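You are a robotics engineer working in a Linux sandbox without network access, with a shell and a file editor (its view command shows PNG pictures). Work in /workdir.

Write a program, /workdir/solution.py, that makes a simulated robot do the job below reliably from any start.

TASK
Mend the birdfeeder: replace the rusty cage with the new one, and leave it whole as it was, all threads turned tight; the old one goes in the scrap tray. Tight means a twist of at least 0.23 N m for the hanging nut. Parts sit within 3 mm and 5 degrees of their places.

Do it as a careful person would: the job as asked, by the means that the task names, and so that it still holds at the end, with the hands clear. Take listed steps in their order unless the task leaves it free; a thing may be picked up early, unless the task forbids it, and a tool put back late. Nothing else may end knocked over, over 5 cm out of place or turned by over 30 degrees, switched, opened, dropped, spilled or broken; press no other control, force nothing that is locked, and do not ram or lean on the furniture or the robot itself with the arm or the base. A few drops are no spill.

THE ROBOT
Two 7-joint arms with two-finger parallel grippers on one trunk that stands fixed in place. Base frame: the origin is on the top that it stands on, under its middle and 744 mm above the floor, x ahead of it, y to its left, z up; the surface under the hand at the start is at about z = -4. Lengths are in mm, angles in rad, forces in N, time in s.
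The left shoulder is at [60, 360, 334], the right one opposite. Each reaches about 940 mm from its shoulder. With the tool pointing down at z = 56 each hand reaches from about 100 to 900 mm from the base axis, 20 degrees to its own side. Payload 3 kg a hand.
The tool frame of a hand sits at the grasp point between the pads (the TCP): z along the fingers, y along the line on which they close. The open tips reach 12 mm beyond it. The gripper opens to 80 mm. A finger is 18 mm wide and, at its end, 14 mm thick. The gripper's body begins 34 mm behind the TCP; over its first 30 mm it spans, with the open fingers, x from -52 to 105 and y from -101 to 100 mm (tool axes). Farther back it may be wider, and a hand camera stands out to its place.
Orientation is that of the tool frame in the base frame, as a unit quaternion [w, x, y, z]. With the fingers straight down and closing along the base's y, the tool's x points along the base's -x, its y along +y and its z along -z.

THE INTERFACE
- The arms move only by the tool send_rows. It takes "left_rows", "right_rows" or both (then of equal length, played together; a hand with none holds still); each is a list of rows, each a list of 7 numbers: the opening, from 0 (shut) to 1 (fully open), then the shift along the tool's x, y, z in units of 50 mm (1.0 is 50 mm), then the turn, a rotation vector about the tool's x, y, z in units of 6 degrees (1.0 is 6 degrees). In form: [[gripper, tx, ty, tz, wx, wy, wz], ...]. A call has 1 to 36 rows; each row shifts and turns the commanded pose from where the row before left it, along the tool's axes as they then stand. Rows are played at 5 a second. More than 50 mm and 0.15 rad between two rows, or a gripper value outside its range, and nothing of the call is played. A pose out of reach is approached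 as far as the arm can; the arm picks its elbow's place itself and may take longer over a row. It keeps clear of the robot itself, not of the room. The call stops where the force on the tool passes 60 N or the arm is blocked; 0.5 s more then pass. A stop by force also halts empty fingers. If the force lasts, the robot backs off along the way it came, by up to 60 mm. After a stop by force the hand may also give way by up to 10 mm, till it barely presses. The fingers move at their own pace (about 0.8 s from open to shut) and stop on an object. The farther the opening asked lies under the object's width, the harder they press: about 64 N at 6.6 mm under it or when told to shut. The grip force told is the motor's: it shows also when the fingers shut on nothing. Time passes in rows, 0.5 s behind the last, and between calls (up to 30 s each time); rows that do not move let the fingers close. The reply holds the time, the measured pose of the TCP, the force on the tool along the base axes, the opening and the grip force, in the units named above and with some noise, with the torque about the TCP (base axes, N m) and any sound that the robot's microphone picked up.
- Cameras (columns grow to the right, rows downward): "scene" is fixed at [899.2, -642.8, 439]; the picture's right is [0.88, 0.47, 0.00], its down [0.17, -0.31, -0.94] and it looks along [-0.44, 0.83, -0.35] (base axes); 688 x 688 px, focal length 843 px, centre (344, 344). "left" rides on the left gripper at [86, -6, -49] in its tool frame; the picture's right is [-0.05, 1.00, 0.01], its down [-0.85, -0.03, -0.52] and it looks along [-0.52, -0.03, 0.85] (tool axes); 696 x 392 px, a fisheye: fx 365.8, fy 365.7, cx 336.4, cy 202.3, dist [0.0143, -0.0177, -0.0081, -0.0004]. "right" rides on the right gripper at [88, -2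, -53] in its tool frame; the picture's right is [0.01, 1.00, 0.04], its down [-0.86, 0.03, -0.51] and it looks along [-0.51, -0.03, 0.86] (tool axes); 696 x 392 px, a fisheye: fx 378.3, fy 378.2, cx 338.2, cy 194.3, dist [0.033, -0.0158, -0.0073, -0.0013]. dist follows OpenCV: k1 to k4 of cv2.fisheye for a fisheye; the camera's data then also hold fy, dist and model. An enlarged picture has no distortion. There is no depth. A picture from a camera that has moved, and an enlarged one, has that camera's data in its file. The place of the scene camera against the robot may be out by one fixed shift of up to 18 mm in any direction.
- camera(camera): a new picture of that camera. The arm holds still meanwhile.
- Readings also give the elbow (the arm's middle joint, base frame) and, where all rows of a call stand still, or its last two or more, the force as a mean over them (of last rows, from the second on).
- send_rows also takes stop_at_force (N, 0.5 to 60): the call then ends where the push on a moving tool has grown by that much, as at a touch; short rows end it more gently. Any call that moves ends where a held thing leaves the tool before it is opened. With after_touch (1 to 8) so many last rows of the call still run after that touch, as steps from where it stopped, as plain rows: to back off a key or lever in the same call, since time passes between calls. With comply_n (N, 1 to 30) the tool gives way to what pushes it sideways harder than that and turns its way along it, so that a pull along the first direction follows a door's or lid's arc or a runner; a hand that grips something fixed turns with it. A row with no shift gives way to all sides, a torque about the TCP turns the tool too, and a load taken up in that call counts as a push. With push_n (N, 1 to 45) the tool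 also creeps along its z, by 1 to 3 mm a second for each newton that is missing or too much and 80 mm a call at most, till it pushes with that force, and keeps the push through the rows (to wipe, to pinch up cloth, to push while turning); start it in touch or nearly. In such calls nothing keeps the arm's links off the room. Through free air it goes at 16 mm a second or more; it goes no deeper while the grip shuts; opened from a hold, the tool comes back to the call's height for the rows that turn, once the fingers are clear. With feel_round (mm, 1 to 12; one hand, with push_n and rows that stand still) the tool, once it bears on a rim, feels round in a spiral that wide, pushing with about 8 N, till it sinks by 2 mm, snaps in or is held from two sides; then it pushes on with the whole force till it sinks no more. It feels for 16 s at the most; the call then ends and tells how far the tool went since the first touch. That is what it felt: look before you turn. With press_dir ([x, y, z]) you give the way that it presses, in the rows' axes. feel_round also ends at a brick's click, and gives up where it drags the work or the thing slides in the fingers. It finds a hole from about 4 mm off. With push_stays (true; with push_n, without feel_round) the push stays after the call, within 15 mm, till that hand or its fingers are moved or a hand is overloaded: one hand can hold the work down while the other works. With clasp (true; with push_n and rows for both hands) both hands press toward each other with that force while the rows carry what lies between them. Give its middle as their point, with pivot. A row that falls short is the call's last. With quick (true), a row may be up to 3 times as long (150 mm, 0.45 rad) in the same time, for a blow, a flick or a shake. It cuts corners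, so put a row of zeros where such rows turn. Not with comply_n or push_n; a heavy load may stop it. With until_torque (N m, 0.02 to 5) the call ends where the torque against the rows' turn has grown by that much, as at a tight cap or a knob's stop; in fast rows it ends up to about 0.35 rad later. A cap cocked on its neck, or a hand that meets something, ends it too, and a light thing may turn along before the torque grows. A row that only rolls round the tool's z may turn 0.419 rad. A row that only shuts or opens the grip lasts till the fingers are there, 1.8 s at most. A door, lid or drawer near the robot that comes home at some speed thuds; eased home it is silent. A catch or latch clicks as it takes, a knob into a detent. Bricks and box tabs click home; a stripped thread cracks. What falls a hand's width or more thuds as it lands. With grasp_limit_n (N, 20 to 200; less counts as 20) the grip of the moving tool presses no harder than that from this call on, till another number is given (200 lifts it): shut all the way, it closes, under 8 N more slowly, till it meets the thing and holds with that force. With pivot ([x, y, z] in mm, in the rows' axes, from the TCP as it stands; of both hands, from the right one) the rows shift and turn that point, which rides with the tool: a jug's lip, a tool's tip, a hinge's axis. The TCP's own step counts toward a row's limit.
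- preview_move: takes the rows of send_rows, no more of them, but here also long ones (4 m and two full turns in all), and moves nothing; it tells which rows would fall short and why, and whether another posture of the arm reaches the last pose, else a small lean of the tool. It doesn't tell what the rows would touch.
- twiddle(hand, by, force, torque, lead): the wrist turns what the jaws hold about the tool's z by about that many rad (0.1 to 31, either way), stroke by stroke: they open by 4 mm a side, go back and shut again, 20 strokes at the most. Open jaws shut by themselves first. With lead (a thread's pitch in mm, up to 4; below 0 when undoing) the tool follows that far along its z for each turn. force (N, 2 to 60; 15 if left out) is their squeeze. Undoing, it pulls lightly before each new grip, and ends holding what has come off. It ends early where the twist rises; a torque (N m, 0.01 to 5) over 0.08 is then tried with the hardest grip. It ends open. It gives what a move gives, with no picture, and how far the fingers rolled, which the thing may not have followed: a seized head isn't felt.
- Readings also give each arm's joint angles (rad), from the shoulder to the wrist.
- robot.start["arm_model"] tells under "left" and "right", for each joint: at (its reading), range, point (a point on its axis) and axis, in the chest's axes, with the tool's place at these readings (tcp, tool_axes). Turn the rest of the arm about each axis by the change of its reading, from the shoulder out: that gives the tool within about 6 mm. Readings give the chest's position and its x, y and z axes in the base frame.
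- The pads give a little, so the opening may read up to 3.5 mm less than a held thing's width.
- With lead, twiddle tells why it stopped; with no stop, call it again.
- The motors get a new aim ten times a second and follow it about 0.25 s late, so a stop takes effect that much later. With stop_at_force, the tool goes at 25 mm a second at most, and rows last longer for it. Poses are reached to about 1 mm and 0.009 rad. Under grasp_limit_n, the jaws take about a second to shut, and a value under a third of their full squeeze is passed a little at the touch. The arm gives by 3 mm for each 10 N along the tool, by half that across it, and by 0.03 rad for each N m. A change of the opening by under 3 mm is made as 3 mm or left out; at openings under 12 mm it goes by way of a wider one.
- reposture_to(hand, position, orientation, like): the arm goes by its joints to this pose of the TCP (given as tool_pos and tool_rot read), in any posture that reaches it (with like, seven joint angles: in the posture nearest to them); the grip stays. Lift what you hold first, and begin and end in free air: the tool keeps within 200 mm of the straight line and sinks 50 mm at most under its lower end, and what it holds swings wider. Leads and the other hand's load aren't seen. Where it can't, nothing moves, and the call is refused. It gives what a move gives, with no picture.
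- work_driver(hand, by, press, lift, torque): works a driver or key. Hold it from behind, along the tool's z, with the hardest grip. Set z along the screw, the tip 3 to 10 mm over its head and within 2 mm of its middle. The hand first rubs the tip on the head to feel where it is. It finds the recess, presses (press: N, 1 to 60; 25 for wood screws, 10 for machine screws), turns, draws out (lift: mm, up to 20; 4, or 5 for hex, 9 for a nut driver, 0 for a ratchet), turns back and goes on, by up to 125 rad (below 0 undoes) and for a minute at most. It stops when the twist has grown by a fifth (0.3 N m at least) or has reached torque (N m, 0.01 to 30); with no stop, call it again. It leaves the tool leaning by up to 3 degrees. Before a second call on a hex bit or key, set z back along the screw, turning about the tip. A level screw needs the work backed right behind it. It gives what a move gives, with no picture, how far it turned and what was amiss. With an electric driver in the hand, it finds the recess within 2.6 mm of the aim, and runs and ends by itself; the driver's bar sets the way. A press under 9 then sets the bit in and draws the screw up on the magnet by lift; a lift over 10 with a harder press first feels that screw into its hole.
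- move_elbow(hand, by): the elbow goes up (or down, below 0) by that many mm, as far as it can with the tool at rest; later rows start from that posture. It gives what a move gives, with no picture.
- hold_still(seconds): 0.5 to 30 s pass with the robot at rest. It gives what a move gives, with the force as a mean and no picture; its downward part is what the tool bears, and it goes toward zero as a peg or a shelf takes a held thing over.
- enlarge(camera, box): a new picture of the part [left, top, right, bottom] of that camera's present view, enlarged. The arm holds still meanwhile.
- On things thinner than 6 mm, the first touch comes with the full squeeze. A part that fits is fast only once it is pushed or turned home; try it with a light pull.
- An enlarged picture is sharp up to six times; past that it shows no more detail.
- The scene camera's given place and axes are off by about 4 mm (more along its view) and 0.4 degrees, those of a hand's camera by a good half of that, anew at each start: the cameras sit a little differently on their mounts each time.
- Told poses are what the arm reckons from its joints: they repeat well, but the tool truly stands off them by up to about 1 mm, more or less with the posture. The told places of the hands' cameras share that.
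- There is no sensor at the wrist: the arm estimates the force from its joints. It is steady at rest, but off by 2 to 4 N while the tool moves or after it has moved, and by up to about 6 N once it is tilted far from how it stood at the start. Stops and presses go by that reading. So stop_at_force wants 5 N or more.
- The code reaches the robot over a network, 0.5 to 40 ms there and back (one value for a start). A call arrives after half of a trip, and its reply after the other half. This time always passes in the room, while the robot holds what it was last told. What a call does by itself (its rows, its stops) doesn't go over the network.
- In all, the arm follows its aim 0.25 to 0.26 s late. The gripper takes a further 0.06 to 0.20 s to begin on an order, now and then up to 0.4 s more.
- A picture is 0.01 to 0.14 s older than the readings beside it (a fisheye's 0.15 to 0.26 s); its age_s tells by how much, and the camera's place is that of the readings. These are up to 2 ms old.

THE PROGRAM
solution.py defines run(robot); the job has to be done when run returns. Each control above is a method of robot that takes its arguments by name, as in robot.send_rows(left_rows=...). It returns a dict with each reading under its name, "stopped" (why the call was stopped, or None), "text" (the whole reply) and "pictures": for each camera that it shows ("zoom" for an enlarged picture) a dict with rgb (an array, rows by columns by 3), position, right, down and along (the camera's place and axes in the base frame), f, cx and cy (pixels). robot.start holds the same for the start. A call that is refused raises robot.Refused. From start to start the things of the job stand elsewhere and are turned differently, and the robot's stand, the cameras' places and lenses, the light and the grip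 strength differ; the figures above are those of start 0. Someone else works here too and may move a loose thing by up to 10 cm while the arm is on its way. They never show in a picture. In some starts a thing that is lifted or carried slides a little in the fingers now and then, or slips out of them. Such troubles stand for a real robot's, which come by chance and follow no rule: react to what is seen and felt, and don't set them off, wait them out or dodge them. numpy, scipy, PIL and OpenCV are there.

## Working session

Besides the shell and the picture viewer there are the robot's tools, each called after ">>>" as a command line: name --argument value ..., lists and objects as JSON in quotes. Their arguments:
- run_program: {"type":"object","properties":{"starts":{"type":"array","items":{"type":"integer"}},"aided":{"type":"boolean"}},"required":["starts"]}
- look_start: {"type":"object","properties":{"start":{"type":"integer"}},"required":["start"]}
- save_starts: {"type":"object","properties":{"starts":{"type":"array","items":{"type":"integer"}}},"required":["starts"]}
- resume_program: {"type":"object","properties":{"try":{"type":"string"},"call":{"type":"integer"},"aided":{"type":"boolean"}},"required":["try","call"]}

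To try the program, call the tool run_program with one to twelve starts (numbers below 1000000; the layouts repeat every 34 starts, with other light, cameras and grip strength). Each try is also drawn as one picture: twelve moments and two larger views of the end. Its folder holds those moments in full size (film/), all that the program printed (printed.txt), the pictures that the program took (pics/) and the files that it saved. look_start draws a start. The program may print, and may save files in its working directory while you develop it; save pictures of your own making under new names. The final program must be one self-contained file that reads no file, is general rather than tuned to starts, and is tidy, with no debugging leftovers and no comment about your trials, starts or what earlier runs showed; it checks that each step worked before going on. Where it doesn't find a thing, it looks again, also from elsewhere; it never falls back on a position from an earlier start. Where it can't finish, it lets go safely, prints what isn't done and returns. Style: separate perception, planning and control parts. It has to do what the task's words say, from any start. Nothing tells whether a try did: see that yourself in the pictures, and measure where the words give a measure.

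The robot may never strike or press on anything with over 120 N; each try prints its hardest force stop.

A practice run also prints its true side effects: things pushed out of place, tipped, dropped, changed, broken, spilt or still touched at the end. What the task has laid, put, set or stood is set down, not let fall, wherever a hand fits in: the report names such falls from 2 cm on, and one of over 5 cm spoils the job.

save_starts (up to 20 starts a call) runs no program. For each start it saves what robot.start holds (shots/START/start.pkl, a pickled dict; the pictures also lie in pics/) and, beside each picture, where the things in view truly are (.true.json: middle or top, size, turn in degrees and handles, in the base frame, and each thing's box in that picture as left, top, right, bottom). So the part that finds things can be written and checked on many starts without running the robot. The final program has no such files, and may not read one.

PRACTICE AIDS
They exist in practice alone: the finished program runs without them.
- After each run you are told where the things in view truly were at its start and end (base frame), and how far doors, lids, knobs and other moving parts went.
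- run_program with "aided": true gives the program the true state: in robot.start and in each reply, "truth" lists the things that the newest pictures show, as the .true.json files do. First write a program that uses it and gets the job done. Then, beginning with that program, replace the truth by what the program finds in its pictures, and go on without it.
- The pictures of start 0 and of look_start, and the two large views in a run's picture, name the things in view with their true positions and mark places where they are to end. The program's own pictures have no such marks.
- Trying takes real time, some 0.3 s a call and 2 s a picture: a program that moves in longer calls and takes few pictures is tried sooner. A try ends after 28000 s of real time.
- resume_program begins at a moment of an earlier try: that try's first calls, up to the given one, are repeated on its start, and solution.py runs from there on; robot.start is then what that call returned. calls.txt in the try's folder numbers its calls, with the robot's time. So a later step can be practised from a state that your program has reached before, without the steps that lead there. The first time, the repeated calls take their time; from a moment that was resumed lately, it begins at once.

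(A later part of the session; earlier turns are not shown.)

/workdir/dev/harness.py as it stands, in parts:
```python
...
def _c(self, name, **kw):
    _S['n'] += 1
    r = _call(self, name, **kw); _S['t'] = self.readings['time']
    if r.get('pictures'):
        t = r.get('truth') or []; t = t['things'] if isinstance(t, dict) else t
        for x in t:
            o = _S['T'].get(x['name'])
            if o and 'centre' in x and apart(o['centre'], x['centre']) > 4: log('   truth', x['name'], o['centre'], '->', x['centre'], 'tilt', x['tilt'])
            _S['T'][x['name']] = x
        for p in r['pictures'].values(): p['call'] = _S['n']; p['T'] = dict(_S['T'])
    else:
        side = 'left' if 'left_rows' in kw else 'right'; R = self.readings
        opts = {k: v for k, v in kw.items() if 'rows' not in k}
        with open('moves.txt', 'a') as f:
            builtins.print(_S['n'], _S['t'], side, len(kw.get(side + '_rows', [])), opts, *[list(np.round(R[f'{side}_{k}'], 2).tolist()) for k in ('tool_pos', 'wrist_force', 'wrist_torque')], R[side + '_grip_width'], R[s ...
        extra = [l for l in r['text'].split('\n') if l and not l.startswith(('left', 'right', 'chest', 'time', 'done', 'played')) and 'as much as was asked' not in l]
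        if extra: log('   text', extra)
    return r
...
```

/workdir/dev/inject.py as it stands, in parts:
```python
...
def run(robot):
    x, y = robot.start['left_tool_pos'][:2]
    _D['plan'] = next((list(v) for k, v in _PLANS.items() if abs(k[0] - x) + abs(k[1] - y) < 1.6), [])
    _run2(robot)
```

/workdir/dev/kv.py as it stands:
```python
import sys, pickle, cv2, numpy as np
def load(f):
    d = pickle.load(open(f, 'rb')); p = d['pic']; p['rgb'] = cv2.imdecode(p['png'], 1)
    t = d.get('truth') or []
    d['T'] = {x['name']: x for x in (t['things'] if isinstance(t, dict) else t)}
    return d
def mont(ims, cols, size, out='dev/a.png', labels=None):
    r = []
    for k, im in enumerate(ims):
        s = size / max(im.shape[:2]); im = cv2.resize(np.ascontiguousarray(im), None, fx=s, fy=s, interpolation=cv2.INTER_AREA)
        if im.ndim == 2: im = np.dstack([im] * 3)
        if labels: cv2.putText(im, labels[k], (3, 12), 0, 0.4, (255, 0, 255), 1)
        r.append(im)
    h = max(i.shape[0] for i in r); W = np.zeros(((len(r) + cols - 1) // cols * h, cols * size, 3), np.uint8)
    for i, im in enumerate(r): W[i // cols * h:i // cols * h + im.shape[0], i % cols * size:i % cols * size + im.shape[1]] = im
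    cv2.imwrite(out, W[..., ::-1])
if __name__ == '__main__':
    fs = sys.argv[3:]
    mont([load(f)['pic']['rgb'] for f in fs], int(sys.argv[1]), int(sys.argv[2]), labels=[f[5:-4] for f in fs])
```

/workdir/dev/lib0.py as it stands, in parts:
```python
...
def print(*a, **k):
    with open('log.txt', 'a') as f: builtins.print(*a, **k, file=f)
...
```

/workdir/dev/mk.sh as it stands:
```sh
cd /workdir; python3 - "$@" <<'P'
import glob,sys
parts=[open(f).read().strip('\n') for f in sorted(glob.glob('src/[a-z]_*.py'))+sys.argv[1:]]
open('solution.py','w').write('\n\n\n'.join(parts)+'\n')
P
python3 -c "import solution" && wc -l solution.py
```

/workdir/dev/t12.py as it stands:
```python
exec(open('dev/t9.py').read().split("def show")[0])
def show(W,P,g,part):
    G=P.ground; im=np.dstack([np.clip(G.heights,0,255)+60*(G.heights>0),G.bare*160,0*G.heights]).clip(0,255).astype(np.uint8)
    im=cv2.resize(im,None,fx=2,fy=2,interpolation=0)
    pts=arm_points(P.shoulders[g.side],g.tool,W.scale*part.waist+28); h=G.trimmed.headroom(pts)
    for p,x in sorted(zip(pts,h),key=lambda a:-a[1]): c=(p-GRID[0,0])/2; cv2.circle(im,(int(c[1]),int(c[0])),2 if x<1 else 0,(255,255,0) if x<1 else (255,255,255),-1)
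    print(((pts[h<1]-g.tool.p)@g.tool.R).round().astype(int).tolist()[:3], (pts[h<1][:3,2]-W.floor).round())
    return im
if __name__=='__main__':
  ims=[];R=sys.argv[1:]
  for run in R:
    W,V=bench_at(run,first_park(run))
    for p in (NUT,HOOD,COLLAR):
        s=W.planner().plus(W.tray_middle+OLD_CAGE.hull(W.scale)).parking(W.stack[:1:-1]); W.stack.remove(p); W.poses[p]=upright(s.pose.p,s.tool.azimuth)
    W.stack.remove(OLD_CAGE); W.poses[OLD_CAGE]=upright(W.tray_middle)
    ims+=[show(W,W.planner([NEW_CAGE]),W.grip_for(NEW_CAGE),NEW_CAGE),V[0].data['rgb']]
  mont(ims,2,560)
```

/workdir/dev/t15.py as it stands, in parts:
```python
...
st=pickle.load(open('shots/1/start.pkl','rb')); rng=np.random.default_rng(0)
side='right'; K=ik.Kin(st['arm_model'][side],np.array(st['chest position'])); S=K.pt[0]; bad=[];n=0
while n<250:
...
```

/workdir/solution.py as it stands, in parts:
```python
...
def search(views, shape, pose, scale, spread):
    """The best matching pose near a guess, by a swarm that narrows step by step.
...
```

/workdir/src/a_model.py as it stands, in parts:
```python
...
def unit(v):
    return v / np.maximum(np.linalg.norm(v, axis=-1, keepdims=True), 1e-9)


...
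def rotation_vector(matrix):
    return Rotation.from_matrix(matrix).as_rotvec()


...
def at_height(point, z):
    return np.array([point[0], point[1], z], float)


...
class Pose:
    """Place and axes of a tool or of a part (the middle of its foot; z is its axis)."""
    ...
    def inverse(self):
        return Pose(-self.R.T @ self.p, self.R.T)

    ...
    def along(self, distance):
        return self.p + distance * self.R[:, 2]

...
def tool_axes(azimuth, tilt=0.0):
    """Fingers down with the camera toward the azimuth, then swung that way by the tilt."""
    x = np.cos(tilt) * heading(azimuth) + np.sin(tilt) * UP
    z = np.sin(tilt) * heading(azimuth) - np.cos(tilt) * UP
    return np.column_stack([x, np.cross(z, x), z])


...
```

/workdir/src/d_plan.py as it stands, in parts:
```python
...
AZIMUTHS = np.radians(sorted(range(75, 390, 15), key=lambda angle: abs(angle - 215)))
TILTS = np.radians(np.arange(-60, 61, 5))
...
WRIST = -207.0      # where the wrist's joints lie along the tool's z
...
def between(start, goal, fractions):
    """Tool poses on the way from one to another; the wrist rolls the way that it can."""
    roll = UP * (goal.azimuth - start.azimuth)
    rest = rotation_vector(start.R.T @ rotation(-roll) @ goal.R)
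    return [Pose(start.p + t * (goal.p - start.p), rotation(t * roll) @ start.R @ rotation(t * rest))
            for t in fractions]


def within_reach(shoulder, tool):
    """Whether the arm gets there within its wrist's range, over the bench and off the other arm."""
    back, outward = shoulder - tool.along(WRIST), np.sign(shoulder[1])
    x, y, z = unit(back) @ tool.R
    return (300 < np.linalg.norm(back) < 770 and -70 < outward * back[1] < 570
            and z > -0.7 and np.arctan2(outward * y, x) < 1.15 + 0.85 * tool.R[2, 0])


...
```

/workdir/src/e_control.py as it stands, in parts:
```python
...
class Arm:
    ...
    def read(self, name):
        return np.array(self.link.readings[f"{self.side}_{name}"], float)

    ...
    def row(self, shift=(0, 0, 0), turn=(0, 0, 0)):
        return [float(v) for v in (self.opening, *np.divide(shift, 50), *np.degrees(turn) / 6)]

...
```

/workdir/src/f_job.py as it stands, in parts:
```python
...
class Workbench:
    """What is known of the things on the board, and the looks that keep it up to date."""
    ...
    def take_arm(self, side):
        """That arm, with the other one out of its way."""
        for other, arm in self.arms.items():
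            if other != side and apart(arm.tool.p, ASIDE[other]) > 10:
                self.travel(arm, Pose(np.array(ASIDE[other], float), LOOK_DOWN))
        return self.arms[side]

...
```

```bash
cd /workdir && grep -l preview dev/*.py; grep -rh -i -m3 -A6 "preview\|would fall" runs/00[2-9]*/printed.txt | head -30 | cut -c1-400
cp -r src src_016
cat > dev/probe.py <<'P'

import pickle
def run(robot):
    W = Workbench(robot); out = []
    def say(*a):
        with open('log.txt', 'a') as f: print(*a, file=f)
    for side in ('left', 'right'): W.take_arm(side)
    rnd = np.random.default_rng(int(robot.start['left_tool_pos'][0] * 10))
    for i in range(500):
        side = ('left', 'right')[i % 2]; arm = W.arms[side]
        for _ in range(99):
            tool = Pose(np.array([rnd.uniform(380, 780), rnd.uniform(-330, 450), rnd.choice([25, 110])]), tool_axes(rnd.choice(AZIMUTHS), rnd.choice(TILTS)))
            if within_reach(arm.shoulder, tool) or rnd.random() < .15: break
        top = Pose(at_height(tool.p, 250), tool.R)
        path = between(arm.tool, top, np.linspace(0, 1, 25)) + [tool]
        steps = [a.inverse() @ b for a, b in zip(path, path[1:])]
        r = robot.preview_move(**{side + '_rows': [arm.row(s.p, rotation_vector(s.R)) for s in steps]})
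        if i < 2: say({k: v for k, v in r.items() if k != 'pictures'})
        say(i, side, tool.p.round(), round(np.degrees(tool.azimuth)), round(np.degrees(np.arcsin(tool.R[2, 0]))), within_reach(arm.shoulder, tool), repr(r['text']))
        out.append((side, tool.p, tool.R, r['text'], arm.read('joint angles'), arm.tool.p, arm.tool.R))
    pickle.dump((out, robot.start['arm_model'], robot.start['chest position']), open('probe.pkl', 'wb'))
P
sh dev/mk.sh dev/probe.py
```

```text
1730 solution.py
```

>>> run_program --starts '[0,1,2,3]' --aided true

```text
start 0: the program ran to its end; ended at 10 s after 503 calls; force stops 0; side effects: none; picture: runs/017_start0/film.png
truly, at the start (base frame, mm): feeder base middle [483.0, 41.0, 95.0], turned 104.0 degrees; new cage middle [463.0, 349.0, 64.0], turned -165.0 degrees; green hood middle [483.0, 41.0, 153.0], turned 104.0 degrees; hanging nut middle [483.0, 41.0, 201.0], turned -143.0 degrees; rusty cage middle [483.0, 41.0, 69.0], turned 104.0 degrees; feeder scrap top [411.0, -158.0, 8.0], turned -120.0 degrees; bird feeder leaflet middle [294.0, 213.0, 128.0], turned 85.0 degrees; scrap tray middle [411.0, -158.0, 19.0], turned -120.0 degrees; cork project board middle [428.0, 85.0, 0.0], turned 85.0 degrees
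truly, at the end (base frame, mm): feeder base middle [483.0, 41.0, 95.0], turned 104.0 degrees; new cage middle [463.0, 349.0, 64.0], turned -165.0 degrees; green hood middle [483.0, 41.0, 153.0], turned 104.0 degrees; hanging nut middle [483.0, 41.0, 201.0], turned -143.0 degrees; rusty cage middle [483.0, 41.0, 69.0], turned 104.0 degrees; feeder scrap top [411.0, -158.0, 8.0], turned -120.0 degrees; bird feeder leaflet middle [294.0, 213.0, 128.0], turned 85.0 degrees; scrap tray middle [411.0, -158.0, 19.0], turned -120.0 degrees

start 1: the program ran to its end; ended at 24 s after 504 calls; force stops 0; side effects: none; picture: runs/017_start1/film.png
truly, at the start (base frame, mm): feeder base middle [540.0, 56.0, 95.0], turned 136.0 degrees; new cage middle [531.0, 272.0, 65.0], turned -44.0 degrees; green hood middle [540.0, 56.0, 150.0], turned 136.0 degrees; hanging nut middle [540.0, 56.0, 196.0], turned 136.0 degrees; rusty cage middle [540.0, 56.0, 70.0], turned 136.0 degrees; feeder scrap top [418.0, -176.0, 12.0], turned 6.0 degrees; bird feeder leaflet middle [263.0, 176.0, 135.0], turned 93.0 degrees; scrap tray middle [418.0, -176.0, 22.0], turned 6.0 degrees; cork project board middle [414.0, 69.0, 3.0], turned 93.0 degrees
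truly, at the end (base frame, mm): feeder base middle [540.0, 56.0, 95.0], turned 136.0 degrees; new cage middle [531.0, 272.0, 65.0], turned -44.0 degrees; green hood middle [540.0, 56.0, 150.0], turned 136.0 degrees; hanging nut middle [540.0, 56.0, 196.0], turned 136.0 degrees; rusty cage middle [540.0, 56.0, 70.0], turned 136.0 degrees; feeder scrap top [418.0, -176.0, 12.0], turned 6.0 degrees; bird feeder leaflet middle [263.0, 176.0, 135.0], turned 93.0 degrees; scrap tray middle [418.0, -176.0, 22.0], turned 6.0 degrees

start 2: the program ran to its end; ended at 25 s after 504 calls; force stops 0; side effects: none; picture: runs/017_start2/film.png
truly, at the start (base frame, mm): feeder base middle [492.0, 91.0, 81.0], turned 81.0 degrees; new cage middle [534.0, 319.0, 53.0], turned 136.0 degrees; green hood middle [492.0, 91.0, 131.0], turned 81.0 degrees; hanging nut middle [492.0, 91.0, 174.0], turned 81.0 degrees; rusty cage middle [492.0, 91.0, 58.0], turned 81.0 degrees; feeder scrap top [327.0, -153.0, 4.0], turned -113.0 degrees; bird feeder leaflet middle [247.0, 248.0, 123.0], turned 75.0 degrees; scrap tray middle [327.0, -153.0, 15.0], turned -113.0 degrees; cork project board middle [363.0, 100.0, -4.0], turned 75.0 degrees
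truly, at the end (base frame, mm): feeder base middle [492.0, 91.0, 81.0], turned 81.0 degrees; new cage middle [534.0, 319.0, 53.0], turned 136.0 degrees; green hood middle [492.0, 91.0, 131.0], turned 81.0 degrees; hanging nut middle [492.0, 91.0, 174.0], turned 81.0 degrees; rusty cage middle [492.0, 91.0, 58.0], turned 81.0 degrees; feeder scrap top [327.0, -153.0, 4.0], turned -113.0 degrees; bird feeder leaflet middle [247.0, 248.0, 123.0], turned 75.0 degrees

start 3: the program ran to its end; ended at 12 s after 503 calls; force stops 0; side effects: none; picture: runs/017_start3/film.png
truly, at the start (base frame, mm): feeder base middle [532.0, 112.0, 86.0], turned 42.0 degrees; new cage middle [501.0, 266.0, 56.0], turned 165.0 degrees; green hood middle [532.0, 112.0, 141.0], turned 42.0 degrees; hanging nut middle [532.0, 112.0, 189.0], turned -128.0 degrees; rusty cage middle [532.0, 112.0, 61.0], turned 42.0 degrees; feeder scrap top [343.0, -182.0, 3.0], turned 157.0 degrees; bird feeder leaflet middle [323.0, 221.0, 122.0], turned 73.0 degrees
truly, at the end (base frame, mm): feeder base middle [532.0, 112.0, 86.0], turned 42.0 degrees; new cage middle [501.0, 266.0, 56.0], turned 165.0 degrees; green hood middle [532.0, 112.0, 141.0], turned 42.0 degrees; hanging nut middle [532.0, 112.0, 189.0], turned -128.0 degrees; rusty cage middle [532.0, 112.0, 61.0], turned 42.0 degrees; feeder scrap top [343.0, -182.0, 3.0], turned 157.0 degrees; bird feeder leaflet middle [323.0, 221.0, 122.0], turned 73.0 degrees
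```

```bash
cd /workdir; head -4 runs/017_start0/log.txt | cut -c1-700; grep -h " True " runs/017_start0/log.txt | awk 'length>200' | head -6 | cut -c1-900; cat runs/017_start*/log.txt | grep -E "^[0-9]+ " | sed -E 's/^.*(True|False) /\1 /; s/-?[0-9]+(\.[0-9]+)?/N/g' | cut -c1-170 | sort | uniq -c | sort -rn | head -24
```

```text
{'stopped': None, 'text': 'every row is in reach', 'every row is in reach': '', 'truth': [{'name': 'feeder base', 'centre': [483.0, 41.0, 95.0], 'size': [149.0, 149.0, 182.0], 'yaw': 104.0, 'tilt': 0, 'foot_top_z': [4.0, 187.0]}, {'name': 'new cage', 'centre': [463.0, 349.0, 64.0], 'size': [61.0, 59.0, 119.0], 'yaw': -165.0, 'tilt': 0, 'foot_top_z': [4.0, 123.0]}, {'name': 'green hood', 'centre': [483.0, 41.0, 153.0], 'size': [145.0, 145.0, 48.0], 'yaw': 104.0, 'tilt': 0, 'foot_top_z': [129.0, 176.0]}, {'name': 'hanging nut', 'centre': [483.0, 41.0, 201.0], 'size': [34.0, 28.0, 47.0], 'yaw': -143.0, 'tilt': 0, 'foot_top_z': [178.0, 225.0]}, {'name': 'rusty cage', 'centre': [483.0, 41.0, 69.0
0 left [714. 152.  25.] 90 -5 True 'every row is in reach'
{'stopped': None, 'text': 'every row is in reach', 'every row is in reach': '', 'truth': [{'name': 'feeder base', 'centre': [483.0, 41.0, 95.0], 'size': [149.0, 149.0, 182.0], 'yaw': 104.0, 'tilt': 0, 'foot_top_z': [4.0, 187.0]}, {'name': 'new cage', 'centre': [463.0, 349.0, 64.0], 'size': [61.0, 59.0, 119.0], 'yaw': -165.0, 'tilt': 0, 'foot_top_z': [4.0, 123.0]}, {'name': 'green hood', 'centre': [483.0, 41.0, 153.0], 'size': [145.0, 145.0, 48.0], 'yaw': 104.0, 'tilt': 0, 'foot_top_z': [129.0, 176.0]}, {'name': 'hanging nut', 'centre': [483.0, 41.0, 201.0], 'size': [34.0, 28.0, 47.0], 'yaw': -143.0, 'tilt': 0, 'foot_top_z': [178.0, 225.0]}, {'name': 'rusty cage', 'centre': [483.0, 41.0, 69.0
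1 right [460. -23.  25.] 360 -25 True 'every row is in reach'
18 left [668.  71.  25.] 360 10 True 'left hand would fall short: row 20, 21, 22, 23, 24, 25 (row 20: joint 7 at its end (1 is at the shoulder); short by 17.0 mm and 0.14 rad; another posture of the arm reaches the last pose)'
42 left [643.   9.  25.] 360 -25 True 'left hand would fall short: row 19, 20, 21, 22, 23, 24, 25 (row 19: joint 2, 7 at its end (1 is at the shoulder); short by 18.0 mm and 0.14 rad; another posture of the arm reaches the last pose)'
44 left [468. -22.  25.] 360 -50 True 'left hand would fall short: row 19, 20, 21, 22, 23, 24, 25 (row 19: joint 2, 7 at its end (1 is at the shoulder); short by 10.0 mm and 0.087 rad; another posture of the arm reaches the last pose)'
46 left [ 517. -243.   25.] 330 20 True 'left hand would fall short: row 19, 20, 21, 22, 23, 24, 25 (row 19: joint 7 at its end (1 is at the shoulder); short by 7.0 mm and 0.035 rad; another posture of the arm reaches the last pose)'
50 left [393. 413. 110.] 375 10 True 'left hand would fall short: row 23, 24, 25 (row 23: joint 2, 7 at its end (1 is at the shoulder); short by 4.0 mm and 0.087 rad; another posture of the arm reaches the last pose)'
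54 left [750. 413. 110.] 375 -5 True 'left hand would fall short: row 21, 22, 23, 24, 25 (row 21: joint 7 at its end (1 is at the shoulder); short by 15.0 mm and 0.157 rad; another posture of the arm reaches the last pose)'
   1416 True 'every row is in reach'
    206 False 'every row is in reach'
     23 True 'left hand would fall short: row N, N, N, N, N (row N: joint N at its end (N is at the shoulder); short by N mm and N rad; another posture of the arm reaches the las
     17 True 'left hand would fall short: row N, N, N, N, N, N (row N: joint N at its end (N is at the shoulder); short by N mm and N rad; another posture of the arm reaches the 
     15 True 'left hand would fall short: row N, N, N, N, N, N, N (row N: joint N at its end (N is at the shoulder); short by N mm and N rad; another posture of the arm reaches t
     15 True 'left hand would fall short: row N, N, N, N (row N: joint N, N at its end (N is at the shoulder); short by N mm and N rad; another posture of the arm reaches the las
     10 True 'left hand would fall short: row N, N, N, N, N, N, N, N (row N: joint N at its end (N is at the shoulder); short by N mm and N rad; another posture of the arm reache
     10 True 'left hand would fall short: row N, N, N (row N: joint N, N at its end (N is at the shoulder); short by N mm and N rad; another posture of the arm reaches the last p
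      8 True 'left hand would fall short: row N, N, N, N, N, N, N (row N: joint N, N at its end (N is at the shoulder); short by N mm and N rad; another posture of the arm reache
      8 True 'left hand would fall short: row N, N, N, N (row N: joint N at its end (N is at the shoulder); short by N mm and N rad; another posture of the arm reaches the last p
      8 True "left hand would fall short: row N, N, N, N, N, N, N, N, N (row N: the arm would meet the robot's body; short by N mm and N rad; another posture of the arm reaches t
      7 True 'left hand would fall short: row N, N, N, N, N (row N: joint N, N at its end (N is at the shoulder); short by N mm and N rad; another posture of the arm reaches the 
      7 True 'left hand would fall short: row N, N (row N: joint N, N at its end (N is at the shoulder); short by N mm and N rad; another posture of the arm reaches the last pose
      7 False 'right hand would fall short: row N, N, N, N, N, N, N (row N: the arm is stretched; short by N mm and N rad; no clear posture reaches the last pose from here)'
      6 True "left hand would fall short: row N, N, N, N, N, N, N, N, N, N (row N: the arm would meet the robot's body; short by N mm and N rad; another posture of the arm reache
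      6 False 'right hand would fall short: row N, N, N, N, N, N, N, N, N, N (row N: the arm would meet the other arm; short by N mm and N rad; no clear posture reaches the last 
      6 False 'right hand would fall short: row N, N, N, N, N, N, N, N (row N: the arm would meet the other arm; short by N mm and N rad; no clear posture reaches the last pose f
      6 False 'left hand would fall short: row N, N, N, N, N, N, N, N, N, N, N (row N: the arm is stretched; short by N mm and N rad; no clear posture reaches the last pose from 
      5 True 'left hand would fall short: row N, N, N (row N: joint N at its end (N is at the shoulder); short by N mm and N rad; another posture of the arm reaches the last pose
      5 False 'right hand would fall short: row N, N, N, N, N, N, N, N, N, N, N (row N: the arm is stretched; short by N mm and N rad; no clear posture reaches the last pose from
      5 False 'right hand would fall short: row N, N, N, N, N, N, N, N, N (row N: the arm is stretched; short by N mm and N rad; no clear posture reaches the last pose from here)
      5 False 'right hand would fall short: row N, N, N, N, N, N, N (row N: the arm would meet the other arm; short by N mm and N rad; no clear posture reaches the last pose from
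      5 False 'right hand would fall short: row N, N, N, N, N, N (row N: the arm would meet the other arm; short by N mm and N rad; no clear posture reaches the last pose from he
      5 False 'right hand would fall short: row N, N, N (row N: the arm is stretched; short by N mm and N rad; no clear posture reaches the last pose from here)'
```

```bash
cd /workdir && cat > dev/t19.py <<'P'
import sys; sys.path.insert(0,'.')
from solution import *
import pickle,glob,re
D=[]
for f in sorted(glob.glob('runs/017_start*/probe.pkl')):
    out,model,chest=pickle.load(open(f,'rb'))
    for side,p,R,text,q,p0,R0 in out:
        why='ok' if 'every row' in text else re.search(r'\(row \d+: ([^;(]*)',text).group(1).strip()
        D.append((side,Pose(p,R),why,np.add(chest,model[side]['point'][0])))
if __name__=='__main__':
  C=Counter((s,bool(within_reach(sh,t)),w) for s,t,w,sh in D)
  for k,v in sorted(C.items()): 
    if k[1] or k[2]=='ok': print(k,v)
  import matplotlib; matplotlib.use('Agg')
P
python3 dev/t19.py 2>&1 | tail -30; python3 - <<'P'
exec(open('dev/t19.py').read().split("if __name__")[0])
for side in ('left','right'):
    print(side,'  az rel. to shoulder->tool heading; rows = tilt')
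    for lo,hi in ((-61,-35),(-35,-12),(-12,12),(12,35),(35,61)):
        row=[]
        for a in range(20,440,20):
            S=[w for s,t,w,sh in D if s==side and lo<=np.degrees(np.arcsin(t.R[2,0]))<hi and a<=np.degrees(t.azimuth-np.arctan2(*(t.p-sh)[1::-1]))<a+20 and within_reach(sh,t) and 'other' not in w]
            row.append(f"{sum(w!='ok' for w in S):2d}/{len(S):<2d}")
        print(f'{lo:4d}',*row)
    print('    ',*[f'{a:5d}' for a in range(20,440,20)])
print([(s[0],*t.p[:2].round().astype(int).tolist(),round(np.degrees(t.azimuth)),round(np.degrees(np.arcsin(t.R[2,0])))) for s,t,w,sh in D if within_reach(sh,t) and 'other' in w])
P
```

```text
('left', False, 'ok') 126
('left', True, 'joint 2, 7 at its end') 52
('left', True, 'joint 5, 6 at its end') 2
('left', True, 'joint 7 at its end') 81
('left', True, 'ok') 611
('left', True, 'the arm would meet the other arm') 4
('left', True, "the arm would meet the robot's body") 34
('right', False, 'ok') 80
('right', True, 'ok') 805
('right', True, 'the arm would meet the other arm') 6
Traceback (most recent call last):
  File "/workdir/dev/t19.py", line 14, in <module>
    import matplotlib; matplotlib.use('Agg')
    ^^^^^^^^^^^^^^^^^
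ModuleNotFoundError: No module named 'matplotlib'
left   az rel. to shoulder->tool heading; rows = tilt
 -61  0/0   0/0   0/0   0/4   0/13  0/26  0/7   0/1   0/0   0/0   0/0   0/0   0/0   0/0   0/0   0/0   0/0   9/9   5/5   5/5   3/3 
 -35  0/0   0/0   0/1   0/10  0/11  0/16  0/25  0/16  0/10  0/18  0/1   0/0   0/0   0/0   0/0   0/0   0/0  20/20  6/6   7/7   1/1 
 -12  0/0   0/0   0/6   0/13  0/15  0/19  0/17  0/25  0/25  0/21  0/22  0/5   0/0   0/0   0/0   0/0   0/0  32/32 12/12  7/7   0/0 
  12  0/0   0/0   0/0   0/10  0/16  0/13  0/12  0/12  0/14  0/14  0/17  0/14  0/7   0/0   0/0   0/0   0/0  14/14 12/12  8/8   1/1 
  35  0/0   0/0   0/4   0/13  0/13  0/18  0/11  0/7   0/17  0/10  0/6   0/14  0/13  0/17  0/8   0/1   0/0   2/3  12/13 12/13  1/1 
        20    40    60    80   100   120   140   160   180   200   220   240   260   280   300   320   340   360   380   400   420
right   az rel. to shoulder->tool heading; rows = tilt
 -61  0/0   0/0   0/0   0/0   0/0   0/0   0/0   0/0   0/4   0/6   0/21  0/23  0/15  0/8   0/2   0/12  0/4   0/0   0/0   0/0   0/0 
 -35  0/0   0/0   0/0   0/0   0/0   0/1   0/12  0/19  0/8   0/17  0/21  0/14  0/12  0/16  0/13  0/17  0/8   0/0   0/0   0/0   0/0 
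 -12  0/0   0/0   0/0   0/0   0/5   0/15  0/20  0/17  0/9   0/13  0/21  0/14  0/23  0/16  0/12  0/21  0/9   0/0   0/0   0/0   0/0 
  12  0/0   0/0   0/0   0/11  0/16  0/16  0/6   0/10  0/9   0/10  0/9   0/15  0/11  0/11  0/11  0/14  0/4   0/0   0/0   0/0   0/0 
  35  0/0   0/12  0/19  0/26  0/9   0/15  0/15  0/7   0/7   0/6   0/7   0/8   0/23  0/19  0/17  0/13  0/1   0/0   0/0   0/0   0/0 
        20    40    60    80   100   120   140   160   180   200   220   240   260   280   300   320   340   360   380   400   420
[('l', 448, -189, 180, 25), ('r', 391, 295, 300, -30), ('l', 527, -65, 90, 35), ('l', 546, -175, 150, 5), ('l', 532, -163, 90, 10), ('r', 479, 180, 285, 5), ('r', 428, 258, 300, -20), ('r', 381, 49, 240, 50), ('r', 612, 95, 315, 50), ('r', 476, 172, 240, 10)]
```

```bash
cd /workdir && python3 - <<'P'
from PIL import Image
import glob
ims=[Image.open(glob.glob(f'shots/{k}/pics/*scene.png')[0]).resize((400,400)) for k in (0,3,5,9,12,17)]
M=Image.new('RGB',(1200,800))
for i,m in enumerate(ims): M.paste(m,(i%3*400,i//3*400))
M.save('dev/a.png')
P
sed -n 88,100p runs/016_start4/log.txt | cut -c1-200; cat dev/t16.py | head -30; cat dev/pv.py
```

```text
[250 336] ! park Trouble('the hanging nut met something above its place')
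[250 336] > put_aside
[250 336] > check_hold
[252 336]    truth hanging nut [569.0, 52.0, 207.0] -> [507.0, -83.0, 26.0] tilt 23
[252 336]    fit40 hanging nut v1 [512.3 -71.9  41. ] lean 1.0 q 0.23 err [ 5.7 11.3 36.9] tilt 23 yaw -6 by 65.0
[252 336]    fit41 hanging nut v1 [510.5 -71.1  53.5] lean 1.8 q 0.37 err [ 3.5 12.6 49.4] tilt 23 yaw -6 by 65.0
[252 336]    fit42 hanging nut v1 [515.7 -66.   53.3] lean 7.6 q 0.51 err [ 7.1 14.5 49. ] tilt 23 yaw -4 by 65.0
[252 336] ! put_aside Trouble('there is no room for the hanging nut')
[252 336] > put_aside
[252 336] > check_hold
[254 341]    fit43 hanging nut v1 [515.4 -65.4  53.1] lean 8.1 q 0.42 err [ 6.7 15.1 48.8] tilt 23 yaw -4 by 65.0
[254 341]    fit44 hanging nut v1 [515.9 -65.5  53. ] lean 7.8 q 0.52 err [ 7.4 15.  48.7] tilt 23 yaw -4 by 65.0
[254 341]    fit45 hanging nut v1 [512.1 -71.8  56.6] lean 9.1 q 0.39 err [ 3.4  8.2 52.3] tilt 23 yaw -4 by 65.0
exec(open('dev/t12.py').read().split("if __name__")[0])
def state(run,i,off):
    """bench at fit i (a tumbled part); off = parts taken off"""
    N=notes(run); j=max(k for k in N if k<i and N[k]['name'].startswith('feeder') and len(N[k]['views'])>1); W,V=bench_at(run,j); T=V[-1].data['T']
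    for p in off:
        if p in W.stack: W.stack.remove(p)
        W.poses[p]=tpose(T,[n for n in TN if TN[n] is p][0])
    part=SH[N[i]['name']]; W.poses[part]=N[i]['pose']
    return W,part,N[i]
CASES=[('015_start0',46,[NUT]),('015_start4',54,[NUT]),('015_start9',43,[NUT]),('015_start6',84,[NUT,HOOD,COLLAR,OLD_CAGE]),('015_start8',87,[NUT,HOOD,COLLAR,OLD_CAGE])]
if __name__=='__main__':
  def d(t): return f"{t.p} az{np.degrees(t.azimuth):.0f} t{np.degrees(np.arcsin(t.R[2,0])):.0f}"
  for c in CASES:
    W,part,n=state(*c); W.poses[part]=W.poses[part].moved(UP*(W.floor-W.hull(part)[:,2].min()))
    for wo in ([part],[part,HOOD])[:1+(c[0][-1]=='9')]:
      t=time.time(); P=W.planner(wo); g=P.rescue_grip(part,W.poses[part]); s=P.drawing_out(part,W.poses[part])
      print(c[0],g and g.side+d(g.tool),'|',s and (s[0],d(s[1]),s[2]),round(time.time()-t,1))
  A=W.arms
  for x in (150,250,400,550,700,800): print(x,[''.join(s[0]+('%d'%np.degrees(t[0].azimuth)) for s in A if (t:=viewing_poses(A[s].shoulder,A[s].mount,np.array([x,y,0.]),W.rod_tip))) for y in (-550,-400,-200,50,250,400,520)])
  print([[bool(viewing_poses(A[s].shoulder,A[s].mount,np.array([x,y,170.]),np.array([x,y,0.]))) for s in A] for x,y in ((480,-40),(580,-40),(580,150),(580,50))])
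import sys, glob, json, time
sys.path.insert(0, 'dev')
from kv import *
from PIL import Image
for f in sorted(glob.glob('src/[a-z]_*.py')): exec(open(f).read())
np.set_printoptions(precision=2, suppress=True, linewidth=170)
TN = {'feeder base': BASE, 'new cage': NEW_CAGE, 'rusty cage': OLD_CAGE, 'green collar': COLLAR, 'green hood': HOOD, 'hanging nut': NUT}
def tool_of(d):
    c = d['cam']; w, x, y, z = d['read'][c + '_tool_rot']
    return Pose(np.array(d['read'][c + '_tool_pos']), Rotation.from_quat([x, y, z, w]).as_matrix())
def kview(f):
    d = load(f); c = d['cam']
    v = View(d['pic'], d.get('shift', 0.0), None if c == 'scene' else (tool_of(d), d['read'][c + '_grip_width'])); v.T = d['T']; v.d = d
    return v
def pview(f):
    p = json.load(open(f[:-4] + '.json')); p['rgb'] = np.array(Image.open(f).convert('RGB')); return View(p)
def tpose(T, n): t = T[n]; return upright([*t['centre'][:2], t['foot_top_z'][0]], np.radians(t['yaw']))
def draw(v, items, im=None):
    im = v.data['rgb'].copy() if im is None else im
    for shape, pose, s in items:
        P, _ = outline(shape, pose, s, v)
        for u in v.project(pose.p + s * P @ pose.R.T): cv2.circle(im, (int(u[0] * 16), int(u[1] * 16)), 24, (255, 0, 255), -1, cv2.LINE_AA, 4)
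    return im
SH = {s.name: s for s in (BASE, ROD, NEW_CAGE, OLD_CAGE, COLLAR, HOOD, NUT, FEEDER)}
def notes(run):
    out = {}
    with open(f'runs/{run}/notes.pkl', 'rb') as f:
        while True:
            try: n = pickle.load(f)
            except EOFError: return out
            n['run'] = run; n['pose'] = Pose(*n['pose']); n['guess'] = Pose(*n['guess']); n['name'] = n['shape']['name']; out[n['i']] = n
def nviews(n):
    V = []
    for v in n['views']:
        d = dict(v['data']); d['rgb'] = np.array(Image.open(picfile(n['run'], d)).convert('RGB'))
        V.append(View(d, v['eye'] - d['position'], v['hand'] and (Pose(*v['hand'][:2]), v['hand'][2])))
        if v.get('clear') is not None: V[-1].clear = cv2.imdecode(v['clear'], 0).astype(np.float32)
    return V
def nshape(n): return replace(SH[n['name']], cover=n['shape']['cover'])
_PF = {}
def picfile(run, d):
    key = lambda p: (*np.round(p['position'], 1), round(p['cx'], 1), round(p['age_s'], 3))
    if run not in _PF: _PF[run] = {key(j): f[:-4] + 'png' for f in glob.glob(f'runs/{run}/pics/*.json') if 'age_s' in (j := json.load(open(f)))}
    return _PF[run][key(d)]
```

View /workdir/dev/a.png

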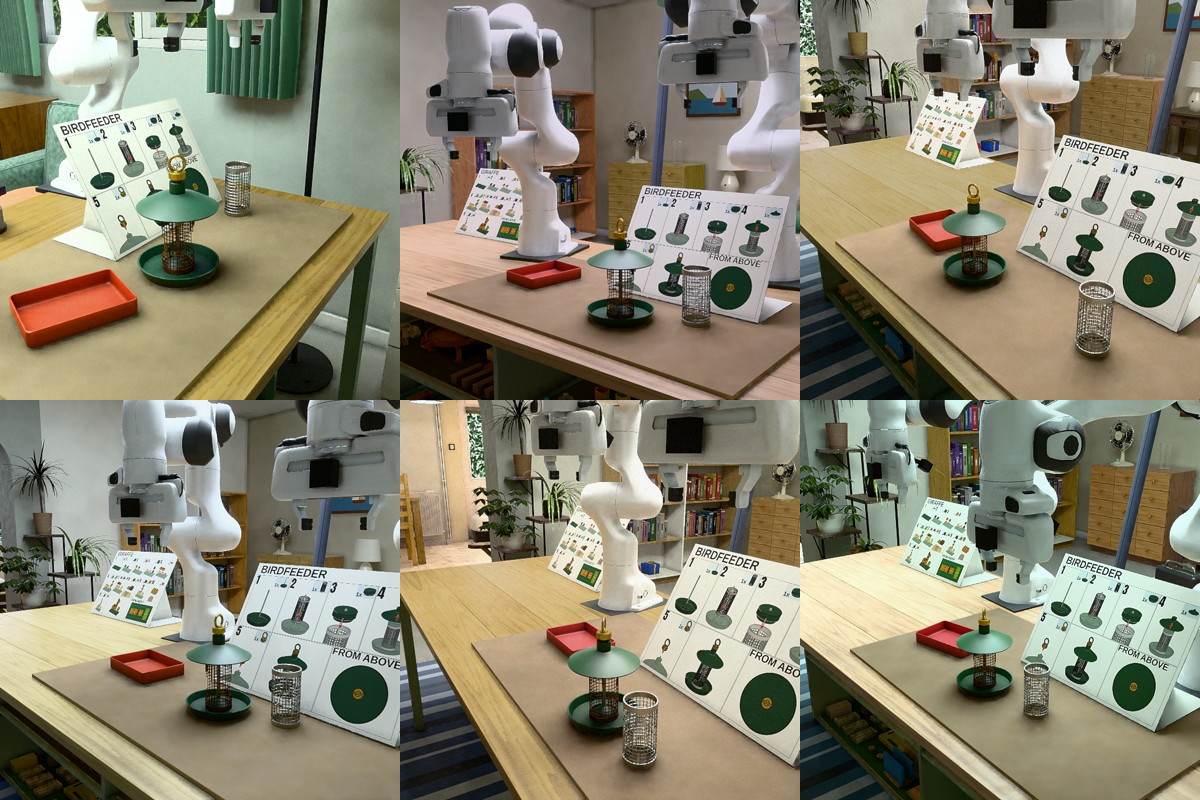

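```bash
cd /workdir && grep -n "no hand gets" -B22 runs/016_start0/log.txt | cut -c1-170 | head -5; sed -n 198,226p runs/016_start0/log.txt | cut -c1-170; cat dev/nv.py; python3 dev/nv.py 016_start0 101 102 2>&1 | tail -3
```

```text
[408 578] ! put_over_rod Trouble('the new cage has left the fingers')
[408 578] ! fit_on Trouble('the new cage has left the fingers')
[410 581] > survey
[415 586]    truth new cage [463.0, 349.0, 64.0] -> [414.0, 119.0, 41.0] tilt 84
[417 587]    fit86 feeder v2 [485.1  45.1   4.8] lean 0.0 q 0.47 err [3.1 2.1 0.9] tilt 0
[417 587]    fit87 rusty cage v2 [ 414.7 -156.4    8.2] lean 0.0 q 0.70 err [ 1.7  0.6 -0.8] tilt 0
[417 587]    fit88 hood v2 [542.4 224.5   5. ] lean 0.0 q 0.89 err [ 0.4 -0.5  0.8] tilt 0
[417 587]    fit89 collar v2 [531.7 -69.1   4.6] lean 0.0 q 0.89 err [0.7 0.9 0.5] tilt 0
[417 587]    fit90 hanging nut v2 [574.5 -80.9   4.8] lean 0.0 q 0.70 err [-0.5  0.1 -0.1] tilt 0 yaw 4 by 106.0
[417 587] < likely_places [412. 116.] [444. 164.] [372.  76.]
[417 587] > find new cage
[424 602]    fit91 new cage v2 [484.4  45.1  10.3] lean 1.8 q 0.15 err [ 69.  -72.5  28.3] tilt 84
[430 607]    tumbled at [411.7 115.7   4.4]
[430 607]    fit92 new cage v2 [382.3  70.1  47.7] lean 95.9 q 0.67 err [0.2 0.4 0.7] tilt 84
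[436 621]    tumbled at [444.  164.    4.4]
[436 621]    fit93 new cage v2 [453.2 177.4  34.4] lean 86.5 q 0.56 err [ 7.4  8.8 -3.1] tilt 84
[442 634]    tumbled at [371.7  75.7   4.4]
[442 634]    fit94 new cage v2 [381.9  69.8  49. ] lean 96.4 q 0.71 err [-0.2 -0.   1.5] tilt 84
[442 634] < working_grip right [575.  -80.9  19.3] az 270 tilt 0 reach True touch 0 crowd 0
[442 634] > recover new cage
[442 634] < drawing_out None
[442 634] > survey
[448 650]    fit95 feeder v2 [483.7  45.5   4.2] lean 0.0 q 0.46 err [1.7 2.5 0.3] tilt 0
[448 650]    fit96 rusty cage v2 [ 414.8 -156.7    7.8] lean 0.0 q 0.70 err [ 1.8  0.3 -1.2] tilt 0
[448 650]    fit97 hood v2 [542.5 224.6   4.7] lean 0.0 q 0.91 err [ 0.5 -0.4  0.5] tilt 0
[448 650]    fit98 collar v2 [531.9 -69.4   4.4] lean 0.0 q 0.88 err [0.9 0.6 0.3] tilt 0
[448 650]    fit99 hanging nut v2 [575.1 -81.    3.9] lean 0.0 q 0.70 err [ 0.1  0.  -1. ] tilt 0 yaw 1 by 106.0
[448 650] < likely_places [416. 116.] [444. 164.] [700. 121.] [359.  40.]
[448 650] > find new cage
# usage: nv.py cols size run fit fit ... [run fit ...]
exec(open('dev/pv.py').read())
ims=[];L=[]
for a in sys.argv[3:]:
    if 'start' in a: N=notes(a); continue
    n=N[int(a)]
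    for v in nviews(n): ims.append(draw(v,[(nshape(n),n['pose'],n['scale'])])); L.append(f"{n['run']} {a}")
mont(ims,int(sys.argv[1]),int(sys.argv[2]),labels=L)
    n=N[int(a)]
      ^
NameError: name 'N' is not defined. Did you mean: 'TN'?
```

```bash
cd /workdir && python3 dev/nv.py 2 560 016_start0 94 95; grep -n "def mont" -A8 dev/kv.py | head -14
```

```text
7:def mont(ims, cols, size, out='dev/a.png', labels=None):
8-    r = []
9-    for k, im in enumerate(ims):
10-        s = size / max(im.shape[:2]); im = cv2.resize(np.ascontiguousarray(im), None, fx=s, fy=s, interpolation=cv2.INTER_AREA)
11-        if im.ndim == 2: im = np.dstack([im] * 3)
12-        if labels: cv2.putText(im, labels[k], (3, 12), 0, 0.4, (255, 0, 255), 1)
13-        r.append(im)
14-    h = max(i.shape[0] for i in r); W = np.zeros(((len(r) + cols - 1) // cols * h, cols * size, 3), np.uint8)
15-    for i, im in enumerate(r): W[i // cols * h:i // cols * h + im.shape[0], i % cols * size:i % cols * size + im.shape[1]] = im
```

View /workdir/dev/a.png

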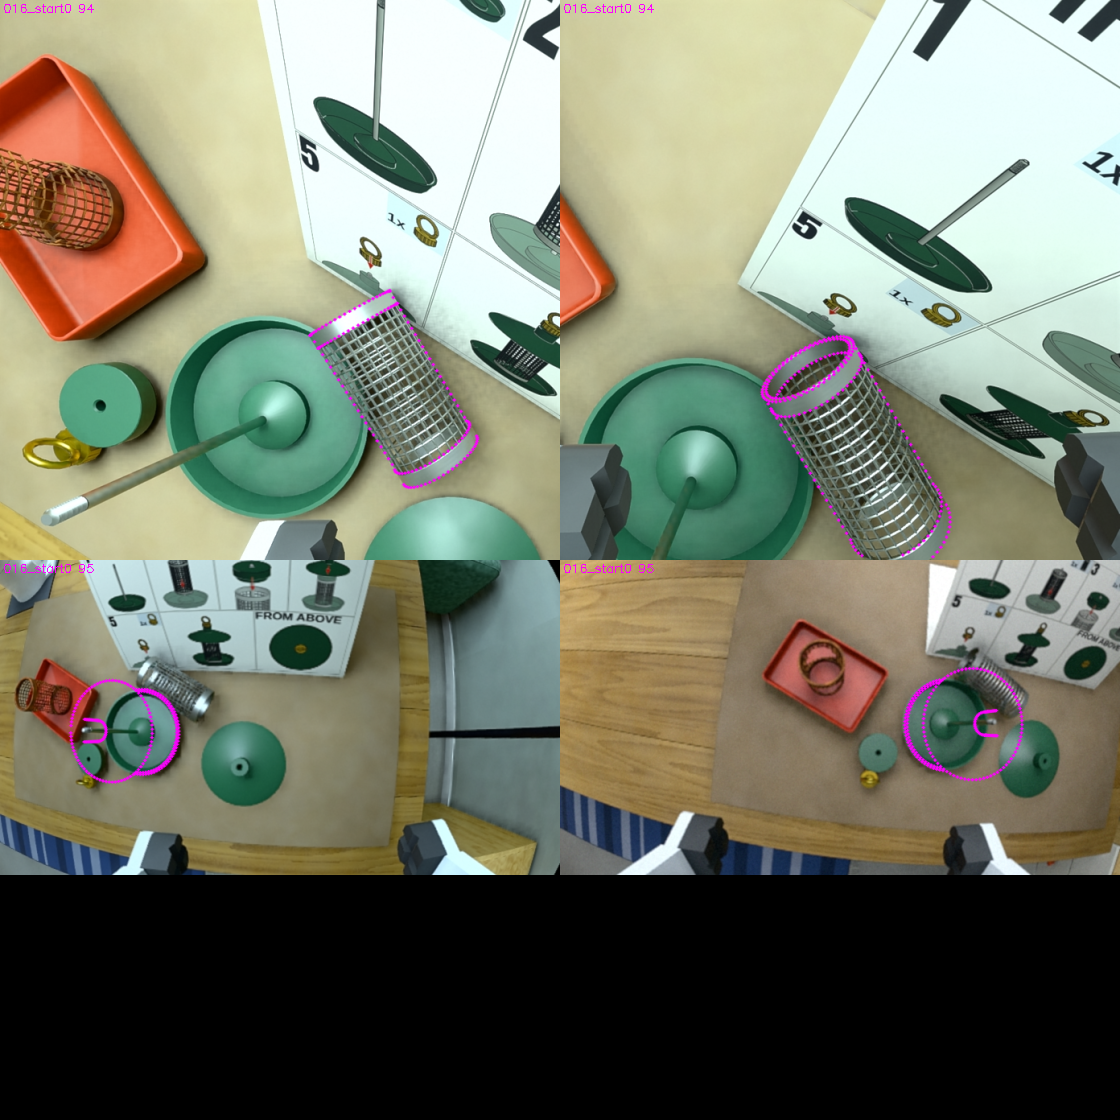

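```bash
cd /workdir && python3 - <<'P'
exec(open('dev/t19.py').read().split("if __name__")[0])
rows=[]
for s,t,w,sh in D:
    back,o=sh-t.along(WRIST),np.sign(sh[1]); x,y,z=unit(back)@t.R
    roll=o*(t.azimuth-np.arctan2(back[1],back[0])%(2*np.pi))
    rows.append((s,w,np.linalg.norm(back),o*back[1],z,np.arctan2(o*y,x),roll,t.R[2,0]))
print('roll bins',*[f'{a:5.1f}' for a in np.arange(0.8,3.4,.2)])
for lo,hi in ((-1,-.6),(-.6,-.3),(-.3,0),(0,.3),(.3,.6),(.6,1)):
    print(f'{lo:9.1f}',*[(lambda S:f"{sum(w!='ok' for w in S):2d}/{len(S):<2d}")([r[1] for r in rows if lo<=r[7]<hi and a<=r[6]<a+.2 and 300<r[2]<770 and 'other' not in r[1] and 'stret' not in r[1]]) for a in np.arange(0.8,3.4,.2)])
print('dist',[(d,sum(r[1]!='ok' for r in S),len(S)) for d in range(200,900,30) if (S:=[r for r in rows if d<=r[2]<d+30 and r[6]<1 and 'other' not in r[1]])])
print('z',[(round(d,1),sum(r[1]!='ok' for r in S),len(S)) for d in np.arange(-1,1,.1) if (S:=[r for r in rows if d<=r[4]<d+.1 and r[6]<1 and r[2]<770 and 'other' not in r[1]])])
print('cross',[(d,sum(r[1]!='ok' for r in S),len(S)) for d in range(350,800,40) if (S:=[r for r in rows if d<=r[3]<d+40 and r[6]<1 and r[2]<770])])
P
```

```text
roll bins   0.8   1.0   1.2   1.4   1.6   1.8   2.0   2.2   2.4   2.6   2.8   3.0   3.2
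     -1.0  0/3   0/2   0/5   0/4   0/1   0/5   0/4   0/2   1/2   0/0   0/0   2/2   6/6 
     -0.6  0/2   0/2   0/1   0/4   0/2   0/5   0/3   0/2   0/1   0/0   0/0   3/3  10/10
     -0.3  0/12  0/3   0/3   0/3   0/2   0/2   0/2   0/1   0/3   0/2   1/1   2/2  15/15
      0.0  0/24  0/13  0/11  0/4   0/3   0/1   0/5   0/0   0/3   1/6   2/4   4/4  16/16
      0.3  0/22  0/16  0/9   0/14  0/4   0/1   0/1   0/2   0/3   0/1   1/2   2/3   9/9 
      0.6  0/17  0/12  0/17  0/21  0/20  0/15  0/8   0/4   0/0   0/2   1/4   0/1   2/2 
dist [(230, 0, 1), (260, 1, 1), (290, 1, 3), (320, 0, 21), (350, 1, 32), (380, 0, 40), (410, 0, 49), (440, 0, 62), (470, 0, 77), (500, 0, 86), (530, 0, 112), (560, 0, 105), (590, 0, 118), (620, 0, 136), (650, 0, 136), (680, 0, 137), (710, 0, 110), (740, 0, 105), (770, 1, 10), (800, 6, 8), (830, 14, 14), (860, 10, 10), (890, 3, 3)]
z [(np.float64(-1.0), 2, 8), (np.float64(-0.9), 0, 15), (np.float64(-0.8), 0, 17), (np.float64(-0.7), 1, 52), (np.float64(-0.6), 0, 72), (np.float64(-0.5), 0, 83), (np.float64(-0.4), 0, 106), (np.float64(-0.3), 0, 126), (np.float64(-0.2), 0, 145), (np.float64(-0.1), 0, 175), (np.float64(-0.0), 0, 151), (np.float64(0.1), 0, 98), (np.float64(0.2), 0, 83), (np.float64(0.3), 0, 68), (np.float64(0.4), 0, 58), (np.float64(0.5), 0, 42), (np.float64(0.6), 0, 26), (np.float64(0.7), 0, 6)]
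cross [(350, 0, 96), (390, 0, 90), (430, 0, 60), (470, 0, 64), (510, 4, 56), (550, 6, 26), (590, 2, 3), (630, 1, 3)]
```

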